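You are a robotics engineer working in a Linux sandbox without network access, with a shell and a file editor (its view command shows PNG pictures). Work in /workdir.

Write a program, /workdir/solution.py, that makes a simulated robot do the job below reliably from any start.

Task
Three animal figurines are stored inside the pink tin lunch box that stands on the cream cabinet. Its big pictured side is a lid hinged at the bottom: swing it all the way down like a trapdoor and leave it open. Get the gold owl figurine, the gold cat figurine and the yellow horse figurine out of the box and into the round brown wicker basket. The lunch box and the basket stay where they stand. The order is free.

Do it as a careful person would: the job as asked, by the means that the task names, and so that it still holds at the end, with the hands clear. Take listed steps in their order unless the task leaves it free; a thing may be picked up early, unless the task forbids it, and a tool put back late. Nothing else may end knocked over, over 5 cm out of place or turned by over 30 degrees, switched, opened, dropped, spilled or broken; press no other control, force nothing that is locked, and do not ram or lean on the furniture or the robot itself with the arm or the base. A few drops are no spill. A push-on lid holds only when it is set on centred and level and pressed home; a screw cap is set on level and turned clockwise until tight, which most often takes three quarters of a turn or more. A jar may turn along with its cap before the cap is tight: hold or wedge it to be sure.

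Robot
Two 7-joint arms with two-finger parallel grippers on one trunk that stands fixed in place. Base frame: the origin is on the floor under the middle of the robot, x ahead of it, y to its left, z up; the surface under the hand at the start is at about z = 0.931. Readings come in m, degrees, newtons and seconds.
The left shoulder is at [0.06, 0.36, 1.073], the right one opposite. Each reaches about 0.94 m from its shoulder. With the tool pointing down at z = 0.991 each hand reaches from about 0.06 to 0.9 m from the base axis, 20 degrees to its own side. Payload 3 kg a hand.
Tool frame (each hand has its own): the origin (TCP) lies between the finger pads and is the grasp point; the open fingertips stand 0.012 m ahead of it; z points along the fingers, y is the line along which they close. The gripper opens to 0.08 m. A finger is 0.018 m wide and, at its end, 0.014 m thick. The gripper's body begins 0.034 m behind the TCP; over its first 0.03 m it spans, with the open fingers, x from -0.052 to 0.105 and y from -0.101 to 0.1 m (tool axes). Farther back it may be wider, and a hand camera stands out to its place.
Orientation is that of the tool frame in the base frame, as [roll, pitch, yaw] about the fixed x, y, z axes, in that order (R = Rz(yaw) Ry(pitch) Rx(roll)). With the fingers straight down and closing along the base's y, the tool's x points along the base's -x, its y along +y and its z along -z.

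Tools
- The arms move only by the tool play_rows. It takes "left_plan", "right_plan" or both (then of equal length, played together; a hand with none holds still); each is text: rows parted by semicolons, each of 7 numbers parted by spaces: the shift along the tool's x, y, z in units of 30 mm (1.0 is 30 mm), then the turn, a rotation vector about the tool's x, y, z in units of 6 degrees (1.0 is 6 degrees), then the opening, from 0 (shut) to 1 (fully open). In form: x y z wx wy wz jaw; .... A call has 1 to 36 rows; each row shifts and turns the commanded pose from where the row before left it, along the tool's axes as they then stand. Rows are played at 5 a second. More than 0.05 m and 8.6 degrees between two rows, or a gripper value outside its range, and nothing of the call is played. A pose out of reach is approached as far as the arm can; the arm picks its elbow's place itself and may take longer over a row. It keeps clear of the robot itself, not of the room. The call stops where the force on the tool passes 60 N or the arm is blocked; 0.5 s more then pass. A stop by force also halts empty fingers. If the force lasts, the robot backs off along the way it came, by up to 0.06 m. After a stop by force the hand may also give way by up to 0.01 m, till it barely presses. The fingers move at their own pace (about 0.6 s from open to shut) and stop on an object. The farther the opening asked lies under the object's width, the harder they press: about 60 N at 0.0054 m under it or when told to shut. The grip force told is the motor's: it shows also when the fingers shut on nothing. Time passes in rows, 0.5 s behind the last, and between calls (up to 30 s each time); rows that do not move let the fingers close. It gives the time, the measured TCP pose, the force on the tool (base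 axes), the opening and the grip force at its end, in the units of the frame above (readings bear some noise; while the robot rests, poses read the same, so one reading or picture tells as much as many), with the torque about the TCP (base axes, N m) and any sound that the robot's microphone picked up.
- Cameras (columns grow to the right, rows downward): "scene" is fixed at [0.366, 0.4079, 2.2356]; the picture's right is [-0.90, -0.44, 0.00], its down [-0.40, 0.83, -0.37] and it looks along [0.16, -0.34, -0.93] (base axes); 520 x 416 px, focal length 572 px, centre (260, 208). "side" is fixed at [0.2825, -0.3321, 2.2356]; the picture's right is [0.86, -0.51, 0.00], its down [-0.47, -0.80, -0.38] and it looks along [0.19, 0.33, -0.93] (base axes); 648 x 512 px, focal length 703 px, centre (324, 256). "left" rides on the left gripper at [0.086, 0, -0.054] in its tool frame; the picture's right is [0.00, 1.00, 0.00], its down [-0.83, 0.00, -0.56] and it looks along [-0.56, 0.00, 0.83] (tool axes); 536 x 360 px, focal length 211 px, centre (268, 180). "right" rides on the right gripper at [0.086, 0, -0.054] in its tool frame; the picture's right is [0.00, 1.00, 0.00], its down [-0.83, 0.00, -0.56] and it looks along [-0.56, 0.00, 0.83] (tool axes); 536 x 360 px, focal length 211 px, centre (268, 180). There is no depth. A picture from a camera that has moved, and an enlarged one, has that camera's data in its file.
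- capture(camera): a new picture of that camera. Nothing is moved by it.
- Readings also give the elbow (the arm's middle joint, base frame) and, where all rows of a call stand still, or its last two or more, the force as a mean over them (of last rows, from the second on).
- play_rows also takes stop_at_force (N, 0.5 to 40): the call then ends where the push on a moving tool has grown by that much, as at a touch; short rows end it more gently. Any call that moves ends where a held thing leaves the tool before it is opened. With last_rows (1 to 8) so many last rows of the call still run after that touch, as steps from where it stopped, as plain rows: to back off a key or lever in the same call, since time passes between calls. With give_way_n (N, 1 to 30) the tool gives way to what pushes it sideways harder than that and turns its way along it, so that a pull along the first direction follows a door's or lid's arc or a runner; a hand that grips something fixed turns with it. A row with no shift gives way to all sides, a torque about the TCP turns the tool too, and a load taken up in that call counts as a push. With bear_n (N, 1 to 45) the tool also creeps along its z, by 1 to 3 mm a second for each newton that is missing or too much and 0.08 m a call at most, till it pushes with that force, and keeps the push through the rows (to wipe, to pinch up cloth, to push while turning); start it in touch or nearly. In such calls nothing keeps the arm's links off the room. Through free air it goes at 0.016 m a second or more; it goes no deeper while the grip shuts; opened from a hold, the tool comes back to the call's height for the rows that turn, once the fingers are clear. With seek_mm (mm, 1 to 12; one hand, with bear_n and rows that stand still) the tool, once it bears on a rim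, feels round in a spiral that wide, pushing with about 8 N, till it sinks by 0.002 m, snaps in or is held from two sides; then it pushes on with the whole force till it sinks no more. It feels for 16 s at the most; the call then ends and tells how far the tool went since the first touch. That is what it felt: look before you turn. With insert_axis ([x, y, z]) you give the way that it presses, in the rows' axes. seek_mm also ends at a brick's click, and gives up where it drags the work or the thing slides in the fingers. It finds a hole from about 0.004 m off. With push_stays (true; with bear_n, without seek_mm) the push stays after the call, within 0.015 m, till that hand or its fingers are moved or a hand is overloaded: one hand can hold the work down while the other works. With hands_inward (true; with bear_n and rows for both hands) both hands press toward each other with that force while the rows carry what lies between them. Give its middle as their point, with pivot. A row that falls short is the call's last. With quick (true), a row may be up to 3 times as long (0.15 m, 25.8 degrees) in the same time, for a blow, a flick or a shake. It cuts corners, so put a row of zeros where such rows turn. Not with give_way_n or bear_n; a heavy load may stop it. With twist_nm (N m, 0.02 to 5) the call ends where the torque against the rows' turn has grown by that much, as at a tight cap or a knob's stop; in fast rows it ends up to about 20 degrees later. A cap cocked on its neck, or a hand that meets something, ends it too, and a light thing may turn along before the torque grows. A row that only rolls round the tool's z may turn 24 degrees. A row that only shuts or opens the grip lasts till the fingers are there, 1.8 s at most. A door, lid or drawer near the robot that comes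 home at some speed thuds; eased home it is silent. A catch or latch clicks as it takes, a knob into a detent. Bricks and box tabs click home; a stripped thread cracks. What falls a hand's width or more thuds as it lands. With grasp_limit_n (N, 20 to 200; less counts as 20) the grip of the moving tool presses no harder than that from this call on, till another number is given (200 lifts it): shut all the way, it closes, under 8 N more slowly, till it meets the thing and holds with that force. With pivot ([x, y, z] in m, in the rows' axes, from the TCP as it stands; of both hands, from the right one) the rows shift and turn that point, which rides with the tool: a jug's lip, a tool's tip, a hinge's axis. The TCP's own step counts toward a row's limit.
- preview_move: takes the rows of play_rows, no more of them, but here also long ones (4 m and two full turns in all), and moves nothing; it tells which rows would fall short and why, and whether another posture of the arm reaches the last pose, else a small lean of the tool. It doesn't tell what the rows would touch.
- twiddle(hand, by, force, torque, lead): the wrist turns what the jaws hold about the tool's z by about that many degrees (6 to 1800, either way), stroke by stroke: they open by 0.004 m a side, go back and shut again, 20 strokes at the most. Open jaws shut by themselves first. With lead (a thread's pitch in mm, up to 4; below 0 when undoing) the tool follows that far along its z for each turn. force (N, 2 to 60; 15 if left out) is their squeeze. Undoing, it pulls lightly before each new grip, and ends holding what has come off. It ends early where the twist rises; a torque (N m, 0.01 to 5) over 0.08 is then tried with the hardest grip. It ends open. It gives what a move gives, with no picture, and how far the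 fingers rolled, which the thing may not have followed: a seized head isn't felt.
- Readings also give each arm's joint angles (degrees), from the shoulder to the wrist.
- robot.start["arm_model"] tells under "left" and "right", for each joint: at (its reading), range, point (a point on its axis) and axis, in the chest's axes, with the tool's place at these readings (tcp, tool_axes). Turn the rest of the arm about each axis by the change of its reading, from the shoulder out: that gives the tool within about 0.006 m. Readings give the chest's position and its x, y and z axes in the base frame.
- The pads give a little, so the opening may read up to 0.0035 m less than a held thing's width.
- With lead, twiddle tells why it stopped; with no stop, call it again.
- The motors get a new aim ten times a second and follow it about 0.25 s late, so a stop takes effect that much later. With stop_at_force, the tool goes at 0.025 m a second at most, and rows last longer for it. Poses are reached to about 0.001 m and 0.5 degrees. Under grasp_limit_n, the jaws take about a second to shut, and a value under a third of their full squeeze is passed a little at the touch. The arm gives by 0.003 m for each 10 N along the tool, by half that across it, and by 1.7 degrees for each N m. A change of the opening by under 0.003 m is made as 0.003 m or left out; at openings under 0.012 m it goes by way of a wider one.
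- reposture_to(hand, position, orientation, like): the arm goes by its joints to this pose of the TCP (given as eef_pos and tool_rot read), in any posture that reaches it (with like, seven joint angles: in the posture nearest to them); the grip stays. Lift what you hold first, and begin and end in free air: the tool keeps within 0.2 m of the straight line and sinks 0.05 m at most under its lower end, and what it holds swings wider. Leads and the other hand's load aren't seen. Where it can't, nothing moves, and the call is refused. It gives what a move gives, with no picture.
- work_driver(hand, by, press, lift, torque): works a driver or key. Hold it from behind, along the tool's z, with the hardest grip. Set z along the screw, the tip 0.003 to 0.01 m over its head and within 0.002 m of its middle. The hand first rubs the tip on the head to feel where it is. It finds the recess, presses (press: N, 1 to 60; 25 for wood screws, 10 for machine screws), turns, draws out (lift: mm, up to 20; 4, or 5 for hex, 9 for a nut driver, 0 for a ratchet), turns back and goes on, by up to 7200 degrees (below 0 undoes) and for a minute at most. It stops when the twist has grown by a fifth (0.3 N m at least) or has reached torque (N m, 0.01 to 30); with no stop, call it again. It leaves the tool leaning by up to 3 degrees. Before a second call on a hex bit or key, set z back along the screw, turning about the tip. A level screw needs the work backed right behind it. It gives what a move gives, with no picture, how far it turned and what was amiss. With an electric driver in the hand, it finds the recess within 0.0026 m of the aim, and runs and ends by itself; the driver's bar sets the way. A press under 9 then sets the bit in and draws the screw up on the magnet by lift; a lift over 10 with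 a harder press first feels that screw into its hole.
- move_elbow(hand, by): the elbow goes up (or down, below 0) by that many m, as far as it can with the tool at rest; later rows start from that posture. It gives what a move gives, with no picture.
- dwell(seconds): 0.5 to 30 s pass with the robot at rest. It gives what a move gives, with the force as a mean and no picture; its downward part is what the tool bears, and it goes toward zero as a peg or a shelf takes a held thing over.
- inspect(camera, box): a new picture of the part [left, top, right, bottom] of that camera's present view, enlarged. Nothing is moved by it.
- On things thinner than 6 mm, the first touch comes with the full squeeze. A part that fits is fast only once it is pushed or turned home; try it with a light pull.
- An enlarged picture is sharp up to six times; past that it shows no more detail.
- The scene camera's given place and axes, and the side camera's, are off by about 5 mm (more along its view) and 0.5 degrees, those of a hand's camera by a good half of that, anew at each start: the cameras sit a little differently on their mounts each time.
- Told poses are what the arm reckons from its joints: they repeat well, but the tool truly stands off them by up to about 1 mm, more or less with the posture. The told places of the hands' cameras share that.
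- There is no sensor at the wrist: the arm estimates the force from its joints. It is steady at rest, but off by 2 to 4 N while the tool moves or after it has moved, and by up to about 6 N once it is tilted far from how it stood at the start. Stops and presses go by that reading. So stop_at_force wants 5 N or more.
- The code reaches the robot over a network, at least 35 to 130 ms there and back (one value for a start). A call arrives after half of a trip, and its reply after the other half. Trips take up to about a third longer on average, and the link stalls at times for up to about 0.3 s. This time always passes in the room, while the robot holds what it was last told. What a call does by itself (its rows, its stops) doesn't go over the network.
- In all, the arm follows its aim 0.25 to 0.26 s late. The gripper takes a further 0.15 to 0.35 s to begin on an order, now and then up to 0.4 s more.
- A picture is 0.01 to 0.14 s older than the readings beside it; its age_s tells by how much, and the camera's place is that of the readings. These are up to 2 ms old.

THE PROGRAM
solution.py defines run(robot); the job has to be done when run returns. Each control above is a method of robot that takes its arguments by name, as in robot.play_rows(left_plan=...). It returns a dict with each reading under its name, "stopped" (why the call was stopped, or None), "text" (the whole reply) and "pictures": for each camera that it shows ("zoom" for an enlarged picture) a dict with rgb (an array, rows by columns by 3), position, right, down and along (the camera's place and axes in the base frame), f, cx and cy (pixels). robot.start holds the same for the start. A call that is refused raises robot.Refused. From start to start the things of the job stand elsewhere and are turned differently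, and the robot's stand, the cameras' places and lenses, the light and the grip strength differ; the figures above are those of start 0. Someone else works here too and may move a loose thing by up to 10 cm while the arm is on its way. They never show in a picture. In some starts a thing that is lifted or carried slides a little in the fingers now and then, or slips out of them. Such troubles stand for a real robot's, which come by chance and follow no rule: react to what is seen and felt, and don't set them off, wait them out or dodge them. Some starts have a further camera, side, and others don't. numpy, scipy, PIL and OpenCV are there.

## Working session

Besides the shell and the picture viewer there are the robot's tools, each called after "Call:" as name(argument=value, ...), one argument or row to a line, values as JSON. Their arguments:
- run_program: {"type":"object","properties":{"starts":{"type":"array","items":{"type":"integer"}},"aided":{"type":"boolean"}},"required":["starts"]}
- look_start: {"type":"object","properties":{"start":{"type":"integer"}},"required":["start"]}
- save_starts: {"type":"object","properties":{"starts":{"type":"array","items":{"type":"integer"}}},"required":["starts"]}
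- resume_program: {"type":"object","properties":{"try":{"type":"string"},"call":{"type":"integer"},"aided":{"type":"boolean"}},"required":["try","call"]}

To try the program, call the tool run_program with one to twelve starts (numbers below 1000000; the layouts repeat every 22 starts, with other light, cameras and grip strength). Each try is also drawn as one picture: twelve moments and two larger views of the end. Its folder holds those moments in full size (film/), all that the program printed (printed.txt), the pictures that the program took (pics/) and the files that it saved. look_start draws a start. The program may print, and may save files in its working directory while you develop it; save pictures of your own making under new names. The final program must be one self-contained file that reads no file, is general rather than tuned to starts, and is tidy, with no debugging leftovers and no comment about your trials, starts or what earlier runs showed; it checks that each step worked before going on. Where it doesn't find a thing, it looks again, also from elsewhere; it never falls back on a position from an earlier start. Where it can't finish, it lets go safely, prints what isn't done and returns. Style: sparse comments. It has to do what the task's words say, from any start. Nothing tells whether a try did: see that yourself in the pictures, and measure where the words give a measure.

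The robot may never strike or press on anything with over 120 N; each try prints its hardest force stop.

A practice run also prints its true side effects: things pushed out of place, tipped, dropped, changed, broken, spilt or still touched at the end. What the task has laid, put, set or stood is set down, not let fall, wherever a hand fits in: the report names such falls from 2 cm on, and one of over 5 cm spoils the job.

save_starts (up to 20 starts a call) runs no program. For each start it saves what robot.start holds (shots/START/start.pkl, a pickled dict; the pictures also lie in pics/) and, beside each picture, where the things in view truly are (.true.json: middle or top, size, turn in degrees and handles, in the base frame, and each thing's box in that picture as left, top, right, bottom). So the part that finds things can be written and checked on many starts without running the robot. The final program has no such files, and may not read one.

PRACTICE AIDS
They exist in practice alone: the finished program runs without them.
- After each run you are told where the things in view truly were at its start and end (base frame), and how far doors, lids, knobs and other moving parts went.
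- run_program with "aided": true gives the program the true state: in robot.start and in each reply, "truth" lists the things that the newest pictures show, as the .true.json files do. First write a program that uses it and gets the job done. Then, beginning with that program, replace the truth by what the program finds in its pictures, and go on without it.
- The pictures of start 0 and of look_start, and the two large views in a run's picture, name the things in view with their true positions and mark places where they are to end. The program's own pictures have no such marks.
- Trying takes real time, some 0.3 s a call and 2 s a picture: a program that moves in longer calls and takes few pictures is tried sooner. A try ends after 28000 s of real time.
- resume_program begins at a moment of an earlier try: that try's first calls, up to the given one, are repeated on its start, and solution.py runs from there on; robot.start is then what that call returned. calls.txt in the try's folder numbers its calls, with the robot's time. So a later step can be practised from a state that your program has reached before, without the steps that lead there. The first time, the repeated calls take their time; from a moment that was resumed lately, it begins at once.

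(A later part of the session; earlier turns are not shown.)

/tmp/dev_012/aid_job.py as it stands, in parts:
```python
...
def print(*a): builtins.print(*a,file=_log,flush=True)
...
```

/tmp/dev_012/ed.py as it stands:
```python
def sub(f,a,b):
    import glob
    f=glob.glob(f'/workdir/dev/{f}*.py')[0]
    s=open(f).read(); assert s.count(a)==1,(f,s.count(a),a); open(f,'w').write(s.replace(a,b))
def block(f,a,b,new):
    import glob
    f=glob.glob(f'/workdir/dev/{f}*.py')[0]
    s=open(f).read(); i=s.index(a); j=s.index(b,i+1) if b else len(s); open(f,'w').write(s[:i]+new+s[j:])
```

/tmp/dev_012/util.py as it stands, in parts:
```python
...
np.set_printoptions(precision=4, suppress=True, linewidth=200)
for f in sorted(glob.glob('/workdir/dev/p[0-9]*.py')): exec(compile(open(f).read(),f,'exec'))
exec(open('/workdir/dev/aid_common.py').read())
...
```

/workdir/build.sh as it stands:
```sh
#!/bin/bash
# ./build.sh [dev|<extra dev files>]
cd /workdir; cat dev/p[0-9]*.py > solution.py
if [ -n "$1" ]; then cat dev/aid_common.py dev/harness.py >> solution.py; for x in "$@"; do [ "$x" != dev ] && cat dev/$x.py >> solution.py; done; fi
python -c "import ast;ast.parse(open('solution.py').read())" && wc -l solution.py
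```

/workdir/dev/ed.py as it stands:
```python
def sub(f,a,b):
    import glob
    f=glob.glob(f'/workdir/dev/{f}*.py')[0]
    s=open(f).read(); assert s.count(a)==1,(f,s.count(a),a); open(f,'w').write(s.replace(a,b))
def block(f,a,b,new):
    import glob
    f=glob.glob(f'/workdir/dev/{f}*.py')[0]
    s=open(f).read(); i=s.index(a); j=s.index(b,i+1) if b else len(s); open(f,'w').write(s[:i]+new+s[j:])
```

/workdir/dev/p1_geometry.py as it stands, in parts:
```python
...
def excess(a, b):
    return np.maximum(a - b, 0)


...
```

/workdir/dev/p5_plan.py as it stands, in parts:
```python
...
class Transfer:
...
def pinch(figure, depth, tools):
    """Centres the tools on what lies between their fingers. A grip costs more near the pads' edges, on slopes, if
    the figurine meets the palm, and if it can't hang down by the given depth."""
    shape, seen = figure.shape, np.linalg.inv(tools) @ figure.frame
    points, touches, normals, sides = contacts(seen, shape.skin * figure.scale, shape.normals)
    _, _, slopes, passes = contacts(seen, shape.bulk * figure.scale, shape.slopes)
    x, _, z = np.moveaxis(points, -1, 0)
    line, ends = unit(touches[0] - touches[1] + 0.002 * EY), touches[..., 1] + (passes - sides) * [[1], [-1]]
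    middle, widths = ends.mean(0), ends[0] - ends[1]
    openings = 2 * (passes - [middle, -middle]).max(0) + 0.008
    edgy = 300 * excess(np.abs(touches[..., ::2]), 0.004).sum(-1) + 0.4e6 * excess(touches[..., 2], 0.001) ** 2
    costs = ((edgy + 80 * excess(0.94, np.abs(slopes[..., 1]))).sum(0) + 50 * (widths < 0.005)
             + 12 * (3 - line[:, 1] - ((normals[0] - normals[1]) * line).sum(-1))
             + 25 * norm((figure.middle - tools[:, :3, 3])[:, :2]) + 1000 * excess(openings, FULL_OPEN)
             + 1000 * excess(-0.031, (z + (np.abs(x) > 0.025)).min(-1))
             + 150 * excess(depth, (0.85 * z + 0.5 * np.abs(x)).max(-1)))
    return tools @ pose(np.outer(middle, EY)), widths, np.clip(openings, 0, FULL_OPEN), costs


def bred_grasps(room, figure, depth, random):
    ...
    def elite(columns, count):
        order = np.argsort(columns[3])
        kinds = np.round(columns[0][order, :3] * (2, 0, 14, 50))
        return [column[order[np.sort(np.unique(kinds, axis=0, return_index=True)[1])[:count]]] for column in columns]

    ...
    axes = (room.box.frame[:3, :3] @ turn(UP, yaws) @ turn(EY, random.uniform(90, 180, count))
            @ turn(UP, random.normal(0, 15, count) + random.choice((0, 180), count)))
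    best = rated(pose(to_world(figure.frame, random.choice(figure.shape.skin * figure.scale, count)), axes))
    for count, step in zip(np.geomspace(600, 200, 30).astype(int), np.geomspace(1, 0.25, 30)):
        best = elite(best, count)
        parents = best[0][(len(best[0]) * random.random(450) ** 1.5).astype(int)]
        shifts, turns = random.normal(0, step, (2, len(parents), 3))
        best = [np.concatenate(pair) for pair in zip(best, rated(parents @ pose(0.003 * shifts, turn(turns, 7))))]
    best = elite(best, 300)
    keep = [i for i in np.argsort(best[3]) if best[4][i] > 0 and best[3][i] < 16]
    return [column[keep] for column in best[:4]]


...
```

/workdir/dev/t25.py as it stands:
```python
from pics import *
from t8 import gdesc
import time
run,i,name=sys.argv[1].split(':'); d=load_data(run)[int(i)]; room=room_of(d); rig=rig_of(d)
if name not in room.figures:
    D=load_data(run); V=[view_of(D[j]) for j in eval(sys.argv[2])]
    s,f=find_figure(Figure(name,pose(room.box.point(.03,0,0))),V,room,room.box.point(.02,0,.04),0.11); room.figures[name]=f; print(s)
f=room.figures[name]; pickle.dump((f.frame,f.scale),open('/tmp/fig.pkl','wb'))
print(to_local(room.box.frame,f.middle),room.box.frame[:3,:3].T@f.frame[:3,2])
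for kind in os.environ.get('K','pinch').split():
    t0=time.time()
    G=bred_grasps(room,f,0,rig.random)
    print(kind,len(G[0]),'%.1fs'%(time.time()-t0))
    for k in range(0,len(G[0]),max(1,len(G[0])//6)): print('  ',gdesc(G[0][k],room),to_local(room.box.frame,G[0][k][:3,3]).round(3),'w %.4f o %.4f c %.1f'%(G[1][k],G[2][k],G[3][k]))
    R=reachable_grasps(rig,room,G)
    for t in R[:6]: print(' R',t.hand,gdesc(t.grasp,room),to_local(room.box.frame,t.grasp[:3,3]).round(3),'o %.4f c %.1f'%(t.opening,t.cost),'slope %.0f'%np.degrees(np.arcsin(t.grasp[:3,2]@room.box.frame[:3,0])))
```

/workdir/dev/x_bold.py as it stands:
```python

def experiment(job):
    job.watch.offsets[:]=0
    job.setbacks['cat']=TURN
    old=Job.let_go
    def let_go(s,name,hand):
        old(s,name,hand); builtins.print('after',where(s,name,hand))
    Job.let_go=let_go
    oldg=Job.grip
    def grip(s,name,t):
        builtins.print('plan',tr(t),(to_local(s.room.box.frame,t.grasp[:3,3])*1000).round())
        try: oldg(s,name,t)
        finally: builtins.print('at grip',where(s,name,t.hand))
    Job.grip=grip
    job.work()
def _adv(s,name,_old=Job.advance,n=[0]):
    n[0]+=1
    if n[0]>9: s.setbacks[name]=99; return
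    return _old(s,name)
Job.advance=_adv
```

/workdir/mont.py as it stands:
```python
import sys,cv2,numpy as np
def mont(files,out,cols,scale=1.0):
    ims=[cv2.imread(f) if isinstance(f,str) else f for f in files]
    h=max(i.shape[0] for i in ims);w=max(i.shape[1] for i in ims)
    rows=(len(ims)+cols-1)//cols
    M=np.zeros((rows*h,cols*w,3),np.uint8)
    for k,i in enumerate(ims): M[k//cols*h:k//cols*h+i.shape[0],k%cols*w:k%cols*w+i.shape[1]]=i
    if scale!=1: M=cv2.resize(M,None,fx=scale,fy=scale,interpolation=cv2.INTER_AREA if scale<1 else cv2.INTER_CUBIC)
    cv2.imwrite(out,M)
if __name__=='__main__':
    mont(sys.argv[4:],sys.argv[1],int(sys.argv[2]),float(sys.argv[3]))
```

```bash
cd /workdir/dev && sed -i "s#glob.glob('/workdir/dev/p\[0-9\]\*.py')#glob.glob('/workdir/%s/p[0-9]*.py'%os.environ.get('SRC','dev'))#" util.py && export OMP_NUM_THREADS=1 && (timeout 570 python t8.py AC "range(16)" > /tmp/new.txt 2>&1 & SRC=bak timeout 570 python t8.py AC "range(16)" > /tmp/old.txt 2>&1 & wait); paste -d'\n' /tmp/old.txt /tmp/new.txt
```

```text
A 0 o n0.042 v-0.038 dir 180 9s l lid c4.6 pinch 0.9 w0.035 gap 0.0046 fall 0.000 tilt 50 xz-0.8 yaw -19 roll  4 h0.061
A 0 o n0.042 v-0.038 dir 180 9s l lid c4.4 pinch 0.3 w0.035 gap 0.0044 fall 0.000 tilt 48 xz-0.7 yaw -19 roll  0 h0.058
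A 1 h n0.025 v+0.051 dir-180 1s r lid c0.4 pinch 1.3 w0.011 gap 0.0108 fall 0.000 tilt 45 xz-0.7 yaw   0 roll  0 h0.062
A 1 h n0.025 v+0.051 dir-180 1s r lid c0.4 pinch 1.3 w0.011 gap 0.0108 fall 0.000 tilt 45 xz-0.7 yaw   0 roll  0 h0.062
A 2 c n0.041 v+0.058 dir 180 2s l lid c5.0 pinch 0.1 w0.030 gap 0.0033 fall 0.000 tilt 55 xz-0.8 yaw  22 roll  0 h0.069
A 2 c n0.041 v+0.058 dir 180 2s l lid c5.0 pinch 0.1 w0.030 gap 0.0033 fall 0.000 tilt 55 xz-0.8 yaw  22 roll  0 h0.069
A 3 c n0.060 v+0.064 dir 179 7s l lid c11.8 pinch 0.2 w0.034 gap 0.0045 fall 0.000 tilt 87 xz+0.9 yaw  29 roll 18 h0.063
A 3 c n0.060 v+0.064 dir 179 7s l lid c13.7 pinch 1.7 w0.033 gap 0.0040 fall 0.000 tilt 87 xz+1.0 yaw  31 roll 17 h0.062
A 4 o n0.048 v-0.051 dir-179 9s r lid c6.6 pinch 0.3 w0.038 gap 0.0068 fall 0.000 tilt 87 xz+1.0 yaw -14 roll-15 h0.066
A 4 o n0.048 v-0.051 dir-179 10s r lid c6.9 pinch 0.2 w0.036 gap 0.0055 fall 0.000 tilt 88 xz+1.0 yaw -13 roll -9 h0.069
A 5 h n0.035 v-0.019 dir-180 1s r lid c-0.2 pinch 2.2 w0.011 gap 0.0094 fall 0.000 tilt 75 xz+1.0 yaw   0 roll -0 h0.065
A 5 h n0.035 v-0.019 dir-180 1s r lid c-0.2 pinch 2.2 w0.011 gap 0.0094 fall 0.000 tilt 75 xz+1.0 yaw   0 roll -0 h0.065
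A 6 c n0.028 v+0.003 dir 179 1s r lid c1.8 pinch 0.1 w0.030 gap 0.0091 fall 0.000 tilt 80 xz+1.0 yaw  -1 roll -0 h0.068
A 6 c n0.028 v+0.003 dir 179 1s r lid c1.8 pinch 0.1 w0.030 gap 0.0091 fall 0.000 tilt 80 xz+1.0 yaw  -1 roll -0 h0.068
A 7 h n0.033 v+0.000 dir-180 1s l lid c0.2 pinch 1.6 w0.010 gap 0.0113 fall 0.000 tilt 75 xz+1.0 yaw   0 roll -0 h0.062
A 7 h n0.033 v+0.000 dir-180 1s l lid c0.2 pinch 1.6 w0.010 gap 0.0113 fall 0.000 tilt 75 xz+1.0 yaw   0 roll -0 h0.062
A 8 h n0.044 v-0.069 dir 179 1s l lid c2.8 pinch 1.8 w0.011 gap 0.0040 fall 0.000 tilt 80 xz+1.0 yaw  -1 roll  0 h0.064
A 8 h n0.044 v-0.069 dir 179 1s l lid c2.8 pinch 1.8 w0.011 gap 0.0040 fall 0.000 tilt 80 xz+1.0 yaw  -1 roll  0 h0.064
A 9 c n0.059 v+0.045 dir 180 7s l lid c8.4 pinch 0.5 w0.038 gap 0.0032 fall 0.000 tilt 88 xz+0.9 yaw  25 roll 22 h0.068
A 9 c n0.059 v+0.045 dir 180 7s l lid c14.2 pinch 3.1 w0.033 gap 0.0019 fall 0.000 tilt 53 xz-0.8 yaw  23 roll -5 h0.064
A 10 c n0.036 v+0.038 dir 180 2s r lid c4.2 pinch 0.1 w0.029 gap 0.0082 fall 0.000 tilt 85 xz+1.0 yaw   7 roll  0 h0.067
A 10 c n0.036 v+0.038 dir 180 2s r lid c4.2 pinch 0.1 w0.029 gap 0.0082 fall 0.000 tilt 85 xz+1.0 yaw   7 roll  0 h0.067
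A 11 c n0.046 v+0.048 dir 180 8s l lid c3.6 pinch 0.3 w0.032 gap 0.0053 fall 0.000 tilt 52 xz-0.8 yaw  21 roll -2 h0.066
A 11 c n0.046 v+0.048 dir 180 8s l lid c3.7 pinch 0.2 w0.032 gap 0.0051 fall 0.000 tilt 52 xz-0.8 yaw  20 roll -0 h0.065
A 12 h n0.059 v+0.054 dir-180 9s l lid c5.3 pinch 1.8 w0.009 gap 0.0066 fall 0.000 tilt 81 xz+1.0 yaw   1 roll -3 h0.067
A 12 h n0.059 v+0.054 dir-180 9s l lid c5.4 pinch 1.7 w0.009 gap 0.0059 fall 0.000 tilt 79 xz+1.0 yaw   2 roll  0 h0.064
A 13 h n0.043 v-0.007 dir 180 1s l lid c1.6 pinch 1.9 w0.011 gap 0.0118 fall 0.000 tilt 80 xz+1.0 yaw  -0 roll  0 h0.065
A 13 h n0.043 v-0.007 dir 180 1s l lid c1.6 pinch 1.9 w0.011 gap 0.0118 fall 0.000 tilt 80 xz+1.0 yaw  -0 roll  0 h0.065
A 14 h n0.049 v+0.019 dir-180 0s l lid c3.5 pinch 2.4 w0.011 gap 0.0059 fall 0.000 tilt 80 xz+1.0 yaw   0 roll  0 h0.066
A 14 h n0.049 v+0.019 dir-180 0s l lid c3.5 pinch 2.4 w0.011 gap 0.0059 fall 0.000 tilt 80 xz+1.0 yaw   0 roll  0 h0.066
A 15 c n0.042 v+0.008 dir-180 1s l lid c5.6 pinch 0.1 w0.030 gap 0.0039 fall 0.000 tilt 85 xz+1.0 yaw   8 roll -0 h0.068
A 15 c n0.042 v+0.008 dir-180 1s l lid c5.6 pinch 0.1 w0.030 gap 0.0039 fall 0.000 tilt 85 xz+1.0 yaw   8 roll -0 h0.068
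C 0 o n0.042 v-0.038 dir 122 10s l lid c22.0 pinch 28.6 w-0.000 gap 0.0028 fall 0.000 tilt 56 xz+0.8 yaw -31 roll-13 h0.029
C 0 o n0.042 v-0.038 dir 122 4s NONE !!!!
C 1 h n0.025 v+0.051 dir 111 7s l lid c9.1 pinch 2.6 w0.055 gap 0.0029 fall 0.000 tilt 60 xz+0.8 yaw   5 roll-15 h0.034
C 1 h n0.025 v+0.051 dir 111 7s l lid c8.1 pinch 2.2 w0.054 gap 0.0026 fall 0.000 tilt 60 xz+0.8 yaw   5 roll-17 h0.034
C 2 c n0.041 v+0.058 dir-139 6s l lid c7.9 pinch 2.6 w0.034 gap 0.0024 fall 0.000 tilt 51 xz+0.7 yaw  35 roll 13 h0.025
C 2 c n0.041 v+0.058 dir-139 6s l lid c7.9 pinch 2.7 w0.034 gap 0.0025 fall 0.000 tilt 51 xz+0.8 yaw  36 roll 11 h0.024
C 3 c n0.016 v-0.057 dir  89 8s l lid c10.2 pinch 5.2 w0.059 gap 0.0029 fall 0.000 tilt 55 xz+0.8 yaw -43 roll -3 h0.029
C 3 c n0.016 v-0.057 dir  89 5s l lid c19.6 pinch 12.2 w0.045 gap 0.0026 fall 0.000 tilt 58 xz+0.8 yaw -63 roll -9 h0.036
C 4 o n0.048 v-0.051 dir 125 11s l lid c16.6 pinch 28.2 w-0.000 gap 0.0020 fall 0.000 tilt 58 xz+0.8 yaw -46 roll -9 h0.031
C 4 o n0.048 v-0.051 dir 125 5s NONE !!!!
C 5 h n0.028 v-0.053 dir-116 6s l lid c3.6 pinch 3.3 w0.009 gap 0.0057 fall 0.000 tilt 66 xz+0.8 yaw  28 roll 28 h0.059
C 5 h n0.028 v-0.053 dir-116 7s l lid c3.6 pinch 3.2 w0.010 gap 0.0058 fall 0.000 tilt 65 xz+0.8 yaw  28 roll 27 h0.058
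C 6 c n0.003 v-0.068 dir -27 9s l lid c2.1 pinch 0.4 w0.044 gap 0.0058 fall 0.000 tilt 33 xz-0.5 yaw -24 roll  5 h0.031
C 6 c n0.003 v-0.068 dir -27 9s l lid c2.1 pinch 0.3 w0.044 gap 0.0060 fall 0.000 tilt 31 xz-0.5 yaw -15 roll -0 h0.029
C 7 h n0.033 v+0.000 dir -86 6s l lid c6.6 pinch 4.4 w0.010 gap 0.0059 fall 0.000 tilt 80 xz+1.0 yaw  -3 roll  4 h0.059
C 7 h n0.033 v+0.000 dir -86 6s l lid c7.2 pinch 3.8 w0.011 gap 0.0059 fall 0.000 tilt 74 xz+0.9 yaw -34 roll-11 h0.053
C 8 h n0.043 v+0.006 dir-155 8s NONE !!!!
C 8 h n0.043 v+0.006 dir-155 4s NONE !!!!
C 9 c n0.011 v+0.001 dir 107 9s l lid c7.4 pinch 2.5 w0.072 gap 0.0042 fall 0.000 tilt 30 xz-0.5 yaw  -9 roll  3 h0.024
C 9 c n0.011 v+0.001 dir 107 7s l lid c18.9 pinch 13.0 w0.064 gap 0.0035 fall 0.000 tilt 33 xz-0.5 yaw -23 roll  4 h0.028
C 10 c n0.036 v+0.038 dir-107 8s NONE !!!!
C 10 c n0.036 v+0.038 dir-107 4s NONE !!!!
C 11 c n0.012 v+0.001 dir-148 7s l lid c5.8 pinch 0.5 w0.042 gap 0.0037 fall 0.000 tilt 52 xz+0.7 yaw  27 roll 16 h0.029
C 11 c n0.012 v+0.001 dir-148 7s l lid c5.8 pinch 0.6 w0.042 gap 0.0040 fall 0.000 tilt 52 xz+0.8 yaw  24 roll 15 h0.028
C 12 h n0.005 v-0.001 dir  48 9s l lid c5.4 pinch 3.7 w0.007 gap 0.0058 fall 0.000 tilt 59 xz+0.9 yaw -38 roll -0 h0.036
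C 12 h n0.005 v-0.001 dir  48 7s l lid c6.8 pinch 5.5 w0.009 gap 0.0068 fall 0.000 tilt 32 xz-0.5 yaw -36 roll  8 h0.031
C 13 h n0.035 v-0.059 dir  99 10s l lid c9.3 pinch 37.8 w0.000 gap 0.0034 fall 0.000 tilt 59 xz+0.8 yaw -51 roll-21 h0.040
C 13 h n0.035 v-0.059 dir  99 5s l lid c16.0 pinch 4.0 w0.010 gap 0.0014 fall 0.000 tilt 52 xz-0.8 yaw -21 roll  3 h0.061
C 14 h n0.010 v-0.012 dir-100 6s l lid c5.3 pinch 5.4 w0.011 gap 0.0060 fall 0.000 tilt 17 xz-0.3 yaw -18 roll  6 h0.030
C 14 h n0.010 v-0.012 dir-100 6s l lid c5.4 pinch 5.2 w0.013 gap 0.0045 fall 0.000 tilt 21 xz-0.4 yaw -12 roll -0 h0.026
C 15 c n0.042 v+0.008 dir -75 11s l lid c13.4 pinch 19.3 w-0.000 gap 0.0053 fall 0.000 tilt 62 xz+0.8 yaw  52 roll 16 h0.039
C 15 c n0.042 v+0.008 dir -75 5s NONE !!!!
```

```bash
cd /workdir && cat > /tmp/e.py <<'EOF'
import sys; sys.path.insert(0,'/workdir/dev')
from ed import *
sub('p5','excess(0.94, np.abs(slopes','excess(0.91, np.abs(slopes')
sub('p5','''    keep = [i for i in np.argsort(best[3]) if best[4][i] > 0 and best[3][i] < 16]
''','''    keep = (best[4] > 0) & (best[3] < np.clip(best[3][0] + 6, 16, 40))
''')
EOF
python /tmp/e.py; cd dev; export OMP_NUM_THREADS=1; (timeout 570 python t8.py A "[3,9]" > /tmp/new.txt 2>&1;  python t25.py 023_start102:116:cat "[112,114]" >> /tmp/new.txt 2>&1 ) & timeout 570 python t8.py C "[0,3,4,8,9,10,13,15]" > /tmp/old.txt 2>&1 & wait; cat /tmp/new.txt /tmp/old.txt
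```

```text
A 3 c n0.060 v+0.064 dir 179 7s l lid c12.0 pinch 0.4 w0.034 gap 0.0041 fall 0.000 tilt 86 xz+0.9 yaw  29 roll 19 h0.062
A 9 c n0.059 v+0.045 dir 180 8s l lid c10.0 pinch 1.7 w0.036 gap 0.0043 fall 0.000 tilt 89 xz+0.9 yaw  30 roll 20 h0.069
0.8808502472132776
[0.02   0.046  0.0166] [-0.0539  0.9796 -0.1938]
pinch 32 4.5s
   tilt 48 xz-0.6 yaw  -7 roll 29 h0.047 [0.026 0.018 0.042] w 0.0278 o 0.0358 c 32.0
   tilt 43 xz-0.5 yaw  -4 roll 27 h0.048 [0.025 0.019 0.043] w 0.0312 o 0.0392 c 32.2
   tilt 45 xz-0.5 yaw  -7 roll 29 h0.046 [0.027 0.017 0.041] w 0.0294 o 0.0374 c 32.4
   tilt 47 xz-0.5 yaw  -6 roll 30 h0.047 [0.027 0.017 0.042] w 0.0294 o 0.0374 c 33.0
   tilt 45 xz-0.5 yaw -12 roll 27 h0.046 [0.028 0.016 0.041] w 0.0258 o 0.0338 c 33.6
   tilt 41 xz-0.5 yaw  -4 roll 25 h0.048 [0.025 0.02  0.043] w 0.0301 o 0.0381 c 33.9
   tilt 50 xz-0.6 yaw -13 roll 30 h0.049 [0.028 0.015 0.044] w 0.0194 o 0.0274 c 34.5
 R left tilt 48 xz-0.6 yaw  -7 roll 29 h0.047 [0.026 0.018 0.042] o 0.0358 c 32.3 slope 43
 R left tilt 47 xz-0.5 yaw  -8 roll 29 h0.047 [0.027 0.018 0.042] o 0.0359 c 32.4 slope 42
 R left tilt 47 xz-0.5 yaw  -7 roll 29 h0.046 [0.026 0.017 0.041] o 0.0379 c 32.5 slope 42
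 R left tilt 48 xz-0.6 yaw  -5 roll 29 h0.048 [0.026 0.018 0.043] o 0.0358 c 32.5 slope 43
 R left tilt 46 xz-0.5 yaw  -6 roll 28 h0.048 [0.026 0.017 0.043] o 0.0358 c 32.6 slope 40
 R left tilt 47 xz-0.6 yaw  -7 roll 28 h0.046 [0.026 0.018 0.041] o 0.0373 c 32.8 slope 43
C 0 o n0.042 v-0.038 dir 122 4s NONE !!!!
C 3 c n0.016 v-0.057 dir  89 5s l lid c11.4 pinch 7.5 w0.044 gap 0.0048 fall 0.000 tilt 60 xz+0.8 yaw -62 roll-12 h0.036
C 4 o n0.048 v-0.051 dir 125 8s l lid c31.6 pinch 21.5 w0.035 gap 0.0015 fall 0.000 tilt 53 xz+0.7 yaw -47 roll-18 h0.031
C 8 h n0.043 v+0.006 dir-155 4s NONE !!!!
C 9 c n0.011 v+0.001 dir 107 8s l lid c15.0 pinch 7.5 w0.064 gap 0.0026 fall 0.000 tilt 33 xz-0.5 yaw -24 roll  4 h0.027
C 10 c n0.036 v+0.038 dir-107 4s NONE !!!!
C 13 h n0.035 v-0.059 dir  99 4s NONE !!!!
C 15 c n0.042 v+0.008 dir -75 4s NONE !!!!
```

```bash
cd /workdir && cat > /tmp/e.py <<'EOF'
import sys; sys.path.insert(0,'/workdir/dev')
from ed import *
sub('p5','''    best = elite(best, 300)
    keep = (best[4] > 0) & (best[3] < np.clip(best[3][0] + 6, 16, 40))
    return [column[keep] for column in best[:4]]
''','''    tools, widths, openings, costs, gaps = elite(best, 300)
    keep = (gaps > 0) & (costs < max(costs[gaps > 0].min(initial=34) + 6, 16))
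    return tools[keep], widths[keep], openings[keep], costs[keep]
''')
EOF
python /tmp/e.py; sed -i 's/n\[0\]>9/n[0]>15/' dev/x_bold.py; ./build.sh x_resume x_bold
```

```text
2245 solution.py
```

Call:
resume_program(
  try="023_start102",
  call=353,
  aided=true,
)

```text
start 102: the program ran to its end; ended at 589 s after 34 calls; force stops 0; side effects: none; picture: runs/028_start102/film.png
truly, at the start (base frame, m): lunch box lid middle [0.767, 0.081, 1.014], turned to 7.0 degrees (shut 0.0, open 90.0); owl figurine middle [0.808, 0.143, 0.97], turned -95.0 degrees; wicker basket middle [0.583, -0.144, 0.972], turned 159.0 degrees; horse figurine middle [0.81, 0.077, 0.966], turned -95.0 degrees; cat figurine middle [0.798, 0.013, 0.973], turned -95.0 degrees; paperback book middle [0.606, 0.42, 1.056], turned -5.0 degrees; compact disc case middle [0.635, 0.495, 1.274], turned -97.0 degrees; compact disc case middle [0.635, 0.495, 1.304], turned -98.0 degrees; paperback book middle [0.613, 0.443, 1.056], turned -5.0 degrees; paperback book middle [0.614, 0.466, 1.056], turned -5.0 degrees; paperback book middle [0.61, 0.49, 1.056], turned -5.0 degrees; paperback book middle [0.616, 0.514, 1.056], turned -5.0 degrees; paperback book middle [0.616, 0.538, 1.056], turned -5.0 degrees; paperback book middle [0.621, 0.562, 1.056], turned -5.0 degrees
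truly, at the end (base frame, m): lunch box lid middle [0.693, 0.088, 0.931], turned to 88.2 degrees (shut 0.0, open 90.0); owl figurine middle [0.598, -0.17, 0.972], turned -112.0 degrees; wicker basket middle [0.584, -0.145, 0.972], turned 159.0 degrees; horse figurine middle [0.593, -0.117, 0.968], turned -95.0 degrees; cat figurine middle [0.807, 0.133, 0.943], turned 11.0 degrees; compact disc case middle [0.635, 0.495, 1.274], turned -97.0 degrees; compact disc case middle [0.635, 0.495, 1.304], turned -98.0 degrees; paperback book middle [0.606, 0.42, 1.056], turned -5.0 degrees; paperback book middle [0.613, 0.443, 1.056], turned -5.0 degrees
truly, parts that move: lunch box lid turns from 0 (shut) to 90 (open) degrees: 7 at the start, 7 to 88.2 on the way, 88.2 at the end
Not done: the cat isn't in the basket (no way found to take the cat).
events: ['#26 plan_transfer : no way found to take the cat', '#26 plan_transfer : no way found to take the cat', '#26 plan_transfer : no way found to take the cat', '#26 plan_transfer : no way found to take the cat'] cpu 31
```

```bash
cd /workdir && ./build.sh && python - <<'EOF'
import re,ast,collections
s=open('solution.py').read(); t=ast.parse(s)
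names=set()
for n in ast.walk(t):
    if isinstance(n,(ast.FunctionDef,ast.ClassDef)): names.add(n.name)
    elif isinstance(n,ast.Name) and isinstance(n.ctx,ast.Store): names.add(n.id)
    elif isinstance(n,ast.Attribute) and isinstance(n.ctx,ast.Store): names.add(n.attr)
    elif isinstance(n,ast.alias): names.add(n.asname or n.name)
    elif isinstance(n,ast.arg): names.add(n.arg)
c=collections.Counter(re.findall(r'\w+',s))
print('once:',[n for n in names if c[n]<2])
for f in ast.walk(t):
    if isinstance(f,ast.FunctionDef):
        st={n.id for n in ast.walk(f) if isinstance(n,ast.Name) and isinstance(n.ctx,ast.Store)}|{a.arg for a in f.args.args}
        ld={n.id for n in ast.walk(f) if isinstance(n,ast.Name) and isinstance(n.ctx,ast.Load)}
        u=st-ld-{'_','self'}
        if u: print(f.name,u)
print('long',[i+1 for i,l in enumerate(s.split('\n')) if len(l)>120])
EOF
sed -n 80,160p dev/p1_geometry.py; cat dev/p2_arm.py; sed -n 107,210p dev/p4_rig.py
```

```text
2101 solution.py
once: ['_eye', 'run', '__post_init__']
find_top {'profile'}
outline {'_eye'}
long []
def to_local(frame, points):
    return (points - frame[:3, 3]) @ frame[:3, :3]


def twist(a, b):
    """Rotation vector in degrees that leads from frame a to frame b, in a's axes."""
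    return Rotation.from_matrix(a[:3, :3].T @ b[:3, :3]).as_rotvec(degrees=True)


def between(a, b, count):
    share = np.arange(1, count + 1) / count
    places = a[:3, 3] + np.outer(share, b[:3, 3] - a[:3, 3])
    return list(pose(places, a[:3, :3] @ turn(twist(a, b), share)))


def row_of_balls(a, b, radius, count):
    return np.column_stack([np.linspace(a, b, count), np.full(count, radius)])


def placed(frame, balls):
    return np.column_stack([to_world(frame, balls[:, :3]), balls[:, 3]])


def grown(balls, by):
    return balls + (0, 0, 0, by)


def block_distance(points, low, high):
    over = np.maximum(np.asarray(low) - points, points - np.asarray(high))
    deepest = np.maximum(np.maximum(over[..., 0], over[..., 1]), over[..., 2])
    return np.where(deepest > 0, norm(np.maximum(over, 0)), deepest)


def balls_distance(points, balls):
    gap = np.full(points.shape[:-1], np.inf)
    for ball in balls:
        gap = np.minimum(gap, norm(points - ball[:3]) - ball[3])
    return gap


def globe(count):
    height = np.linspace(-1, 1, count)[:, None]
    return heading(137.5 * np.arange(count)) * np.sqrt(1 - height ** 2) + height * UP


def wrapped(points):
    """Points spread over the convex hull of the given ones, and the normals there."""
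    faces, middle = ConvexHull(points).equations, points.mean(0)
    rays = globe(1200) * points.std(0)
    nearness = rays @ faces[:, :3].T / -(faces @ (*middle, 1))
    return middle + rays / nearness.max(1, keepdims=True), faces[nearness.argmax(1), :3]


def ring_strokes(middle, radius, count):
    """Strokes are pairs of points close together; they stand for bits of an edge."""
    return middle + radius * heading(np.linspace(0, 360, count, endpoint=False)[:, None] + (0, 0.5))


def line_strokes(a, b, count):
    share = (np.arange(count) + 0.5)[:, None, None] / count + np.array([[0], [0.001]])
    return a + share * (b - a)


def block_strokes(low, high, eye, counts):
    """Strokes along a block's edges, and how many of the two faces at each are turned to the eye."""
    bounds, strokes, facing = np.array([low, high]), [], []
    for axis, i, j in product(range(3), (0, 1), (0, 1)):
        sides = np.roll([[0, i, j], [1, i, j]], axis, 1)
        ends = bounds[sides, range(3)]
        strokes.append(line_strokes(*ends, counts[axis]))
        facing += [np.delete((eye > ends[0]) == sides[0], axis).sum()] * counts[axis]
    return np.vstack(strokes), np.array(facing)


# ---------------------------------------------------------------- the robot's shape and kinematics

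PALM = np.vstack(
    [row_of_balls((x, -0.092, -0.043), (x, 0.092, -0.043), 0.009, 19) for x in (-0.012, 0.012)]
    + [row_of_balls((0, -0.078, -0.058), (0, 0.078, -0.058), 0.024, 9),
       row_of_balls((0, -0.075, -0.085), (0, 0.075, -0.085), 0.031, 6),
       row_of_balls((0, -0.075, -0.125), (0, 0.075, -0.125), 0.03, 4),
       row_of_balls((0, 0, -0.115), (0, 0, -0.15), 0.047, 2),
       row_of_balls((0.04, 0, -0.092), (0.07, 0, -0.077), 0.011, 3),
       row_of_balls((0.092, -0.006, -0.065), (0.092, 0.006, -0.065), 0.019, 2)]
    + [row_of_balls((-0.043, y, -0.051), (-0.043, y, -0.078), 0.011, 3) for y in (-0.009, 0.009)])
WRIST = row_of_balls((0, 0, -0.17), (0, 0, -0.25), 0.045, 3)
HAND_OUTLINE = np.vstack([
    row_of_balls((0, -0.08, -0.06), (0, 0.08, -0.06), 0.033, 6),
    row_of_balls((0, -0.07, -0.115), (0, 0.07, -0.115), 0.04, 2),
    row_of_balls((0, -0.045, -0.006), (0, 0.045, -0.006), 0.021, 4),
    [(0, 0, -0.125, 0.052), (0.092, 0, -0.065, 0.024), (-0.035, 0, -0.064, 0.03)]])


def finger_balls(opening):
    one = np.vstack(
        [row_of_balls((x, 0.007, 0.005), (x, 0.007, -0.005), 0.007, 3) for x in (-0.003, 0.003)]
        + [row_of_balls((x, 0.012, -0.013), (x, 0.021, -0.031), 0.006, 4) for x in (-0.004, 0.004)]
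        + [row_of_balls((x, 0.003, 0.009), (x, 0.011, 0.009), 0.003, 2) for x in (-0.006, 0.006)])
    one[:, 1] += opening / 2
    return np.vstack([one, one * (1, -1, 1, 1)])


@dataclass
class Fingers:
    """The edges of the pads and fingers as the hand's own camera sees them."""
    tool: np.ndarray
    opening: float
    CORNERS = np.array([(9, 1, 7.9), (9, 9.4, 8), (9, 8.9, -6.6), (-9, 8.6, -6.8), (-9, 1, -6.7),
                        (9, 17.3, -9.8), (9, 28.3, -25.5)]) / 1000

    def changed(self, by):
        return Fingers(self.tool, self.opening + by[0])

    def outline(self, _eye):
        corners = self.CORNERS + self.opening / 2 * EY
        one = np.vstack([line_strokes(corners[i], corners[i + 1], 6) for i in (0, 1, 2, 3, 5)])
        return to_world(self.tool, np.vstack([one, one * (1, -1, 1)])), np.ones(2 * len(one), bool)


class Arm:
    """Kinematics of one arm, for many postures (rows of joint angles in degrees) at once."""

    def __init__(self, hand, start):
        model = start["arm_model"][hand]
        chest = pose(start["chest position"], np.array(start["chest axes"]).T)
        self.zero = np.array(model["at"])
        self.low, self.high = np.array(model["range"]).T
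        self.points = to_world(chest, np.array(model["point"]))
        self.axes = unit(np.array(model["axis"]) @ chest[:3, :3].T)
        x, _, z = np.array(model["tool_axes"])
        self.tool = chest @ aim(model["tcp"], z, x)
        self.shoulder = self.points[0]
        self.side = np.sign(self.shoulder[1])
        self.links = self.link_balls()
        self.radii = np.concatenate([balls[:, 3] for _, balls in self.links])
        self.stock = np.random.default_rng(1).uniform((-70, -70, -100, 30, -160, -25, self.low[6]),
                                                      (110, 85, 100, 168, 160, 150, self.high[6]), (80000, 7))
        tools = self.tool_at(self.stock)
        useful = (tools[:, 0, 3] > 0.1) & (np.abs(tools[:, 2, 3] - self.shoulder[2] - 0.1) < 0.35)
        self.stock, self.keys = self.stock[useful], self.key(tools[useful])

    @staticmethod
    def key(tools):
        return np.hstack([tools[:, :3, 3], 0.25 * tools[:, :3, 2], 0.12 * tools[:, :3, 0]])

    def guesses(self, goals, count):
        """For each goal, stock postures that bring the tool near it."""
        apart = (self.keys ** 2).sum(1) - 2 * self.key(goals) @ self.keys.T
        return self.stock[np.argpartition(apart, count, axis=1)[:, :count]]

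    def within_reach(self, tools):
        z = tools[..., :3, 2]
        wrist = tools[..., :3, 3] - 0.207 * z - self.shoulder
        along = (wrist * z).sum(-1)
        return np.hypot(along, norm(wrist - along[..., None] * z) - 0.088) < 0.715

    def link_balls(self):
        shoulder, _, upper, elbow, wrist, _, _ = self.points
        along = self.axes[4] * np.sign(self.axes[4] @ (wrist - elbow))
        bulge = -self.side * self.axes[5]
        return [
            (2, row_of_balls(shoulder, upper, 0.07, 4)),
            (3, row_of_balls(elbow - 0.055 * self.axes[3], elbow + 0.055 * self.axes[3], 0.065, 2)),
            (4, row_of_balls(wrist - 0.33 * along, wrist - 0.21 * along, 0.06, 3)),
            (4, row_of_balls(wrist - 0.17 * along + 0.04 * bulge, wrist - 0.07 * along + 0.08 * bulge, 0.047, 3)),
            (4, row_of_balls(wrist, wrist + 0.08 * bulge, 0.055, 3)),
            (5, placed(self.tool, WRIST)),
            (6, placed(self.tool, HAND_OUTLINE))]

    def chain(self, q):
        frames, frame = [], np.eye(4)
        for axis, point, angle in zip(self.axes, self.points, np.radians(q - self.zero).T):
            cross = np.cross(np.eye(3), axis)
            rotation = (np.eye(3) + np.multiply.outer(np.sin(angle), cross)
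                        + np.multiply.outer(1 - np.cos(angle), cross @ cross))
            frame = frame @ pose(point - rotation @ point, rotation)
            frames.append(frame)
        return frames

    def tool_at(self, q):
        return self.chain(q)[-1] @ self.tool

    def centres(self, q):
        frames = self.chain(q)
        return np.concatenate([to_world(frames[i], balls[:, :3]) for i, balls in self.links], -2)

    def solve(self, q, goals, rounds):
        """Damped least squares from the postures q; also tells which of them arrived."""
        for _ in range(rounds):
            frames = self.chain(q)
            tool = frames[-1] @ self.tool
            spin = Rotation.from_matrix(goals[:, :3, :3] @ np.swapaxes(tool[:, :3, :3], 1, 2)).as_rotvec()
            error = np.hstack([goals[:, :3, 3] - tool[:, :3, 3], 0.3 * spin])
            jacobian = np.empty((len(q), 7, 6))
            for i, frame in enumerate(frames):
                axis = frame[:, :3, :3] @ self.axes[i]
                lever = tool[:, :3, 3] - frame[:, :3, :3] @ self.points[i] - frame[:, :3, 3]
                jacobian[:, i] = np.hstack([np.cross(axis, lever), 0.3 * axis])
            damping = (1e-5 + 0.1 * norm(error) ** 2)[:, None, None] * np.eye(6)
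            weights = np.linalg.solve(np.swapaxes(jacobian, 1, 2) @ jacobian + damping, error[..., None])
            q = np.clip(q + np.degrees(jacobian @ weights)[..., 0], self.low + 4, self.high - 4)
        return q, norm(error) < 0.001

    def strain(self, q):
        """Grows near joint limits, at full stretch and with a low elbow."""
        margin = np.minimum(q - self.low, self.high - q) / (70, 25, 70, 25, 25, 25, 25)
        elbow = to_world(self.chain(q)[2], self.points[3:4])[:, 0, 2] - self.shoulder[2]
        return ((np.maximum(1 - margin, 0) ** 2) @ (6, 1, 6, 1, 1, 1, 1) + 2 * np.maximum((55 - q[:, 3]) / 25, 0) ** 2
                + 4 * np.maximum(0.18 - elbow, 0))


    def track(self, room, hand, q, paths):
        """Follows each path from its posture. Returns the first and last postures and a cost (inf: no way)."""
        arm = self.arms[hand]
        q, first, cost = q.copy(), None, np.zeros(len(q))
        for index in range(paths.shape[1]):
            alive = np.flatnonzero(np.isfinite(cost))
            if not len(alive):
                break
            moved, arrived = arm.solve(q[alive], paths[alive, index], 5 if index else 14)
            gap = self.gaps(room, hand, arm.centres(moved), PARKED)[:, :-len(HAND_OUTLINE)].min(1)
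            smooth = (np.abs(moved - q[alive]).max(1) < 40) | (index == 0)
            here = arm.strain(moved) + 4 * np.maximum(1 - gap / 0.06, 0) ** 2
            cost[alive] = np.where(arrived & smooth & (gap > 0.012), np.maximum(cost[alive], here), np.inf)
            q[alive] = moved
            first = q.copy() if index == 0 else first
        return first, q, cost

    def best_postures(self, room, hand, paths, tries=12):
        """For each path, the best posture to begin it in, the posture at its end, and the cost."""
        arm = self.arms[hand]
        first, last, cost = np.zeros((len(paths), 7)), np.zeros((len(paths), 7)), np.full(len(paths), np.inf)
        near = np.flatnonzero(arm.within_reach(paths).all(1))
        if len(near):
            guesses = arm.guesses(paths[near, 0], tries)
            guesses[:, 0] = self.joints(hand)
            starts, ends, costs = self.track(room, hand, guesses.reshape(-1, 7), np.repeat(paths[near], tries, 0))
            costs += 0.003 * norm(starts - self.joints(hand))
            best = costs.reshape(-1, tries).argmin(1) + tries * np.arange(len(near))
            first[near], last[near], cost[near] = starts[best], ends[best], costs[best]
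        return first, last, cost

    def choose(self, room, paths, costs, hands=HANDS):
        """The best of the paths, as its index, the hand for it and the posture to begin it in."""
        paths, offers = np.array(paths), []
        for hand in hands:
            first, _, cost = self.best_postures(room, hand, paths)
            index = np.argmin(cost + costs)
            offers.append(((cost + costs)[index], index, hand, first[index]))
        cost, index, hand, q = min(offers, key=SCORE)
        if not np.isfinite(cost):
            raise Trouble("no clear posture reaches there")
        return index, hand, q

    def route(self, room, hand, goal):
        """Postures to pass on a clear way to the goal. Near its ends the way needs less room."""
        def spare(q):
            centres = arm.centres(q)
            wanted = (tight + 0.15 * norm(centres[:, None] - ends)).min(1) - 0.004
            return (self.gaps(room, hand, centres) - np.minimum(wanted, margin)).min(1)

        def clear(a, b):
            sweep = 4 * norm(np.diff(arm.centres(np.linspace(a, b, 5)), axis=0)).max()
            return all(spare(np.linspace(a, b, int(sweep / step) + 3)).min() > 0 for step in (0.1, 0.02))

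        arm, start = self.arms[hand], self.joints(hand)
        ends = arm.centres(np.array([start, goal]))
        tight = self.gaps(room, hand, ends).min(1, keepdims=True)
        for margin, scatter in product((0.045, 0.03, 0.022), (20, 35)):
            if clear(start, goal):
                return [goal]
            vias = start + self.random.uniform(-0.2, 1.2, (500, 1)).clip(0, 1) * (goal - start)
            vias = self.random.normal(vias, self.random.uniform(3, scatter, (500, 1))).clip(arm.low + 10, arm.high - 10)
            way = find_way(np.vstack([start, goal, vias[(spare(vias) > 0.008) & (vias[:, 3] > 45)][:120]]), clear)
            if way:
                return way
        raise Trouble("no clear way for the arm")

    def pass_through(self, hand, via):
        """Goes to a posture, in legs short enough to keep to the checked way. Tells whether it got there."""
        arm, start = self.arms[hand], self.joints(hand)
        for q in np.linspace(start, via, int(np.ceil((np.abs(via - start).max() - 1) / 45)) + 1)[1:]:
            tool = arm.tool_at(q)
            angles = Rotation.from_matrix(tool[:3, :3]).as_euler("xyz", degrees=True)
            try:
                stopped = self.call("reposture_to", hand=hand, position=tool[:3, 3].tolist(),
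                                    orientation=angles.tolist(), like=q.tolist())["stopped"]
            except Trouble:
                self.move(hand, arm.tool_at(np.linspace(self.joints(hand), q, 9)[1:6]))
                return False
            if stopped:
                raise Trouble(stopped)
            if norm(np.subtract(*arm.centres(np.array([self.joints(hand), q])))).max() > 0.06:
                return False
        return True

    def travel(self, room, hand, goal):
        for _ in range(5):
            if all(self.pass_through(hand, via) for via in self.route(room, hand, goal)):
                return
        raise Trouble("the arm didn't take up its posture")

    def parked(self, hand):
        return np.abs(self.joints(hand) - PARKED).max() < 10

    def park(self, room, hand):
        if not self.parked(hand):
            self.travel(room, hand, PARKED)

    def bring(self, room, hand, q):
        self.park(room, HANDS[hand == "left"])
        self.travel(room, hand, q)
```

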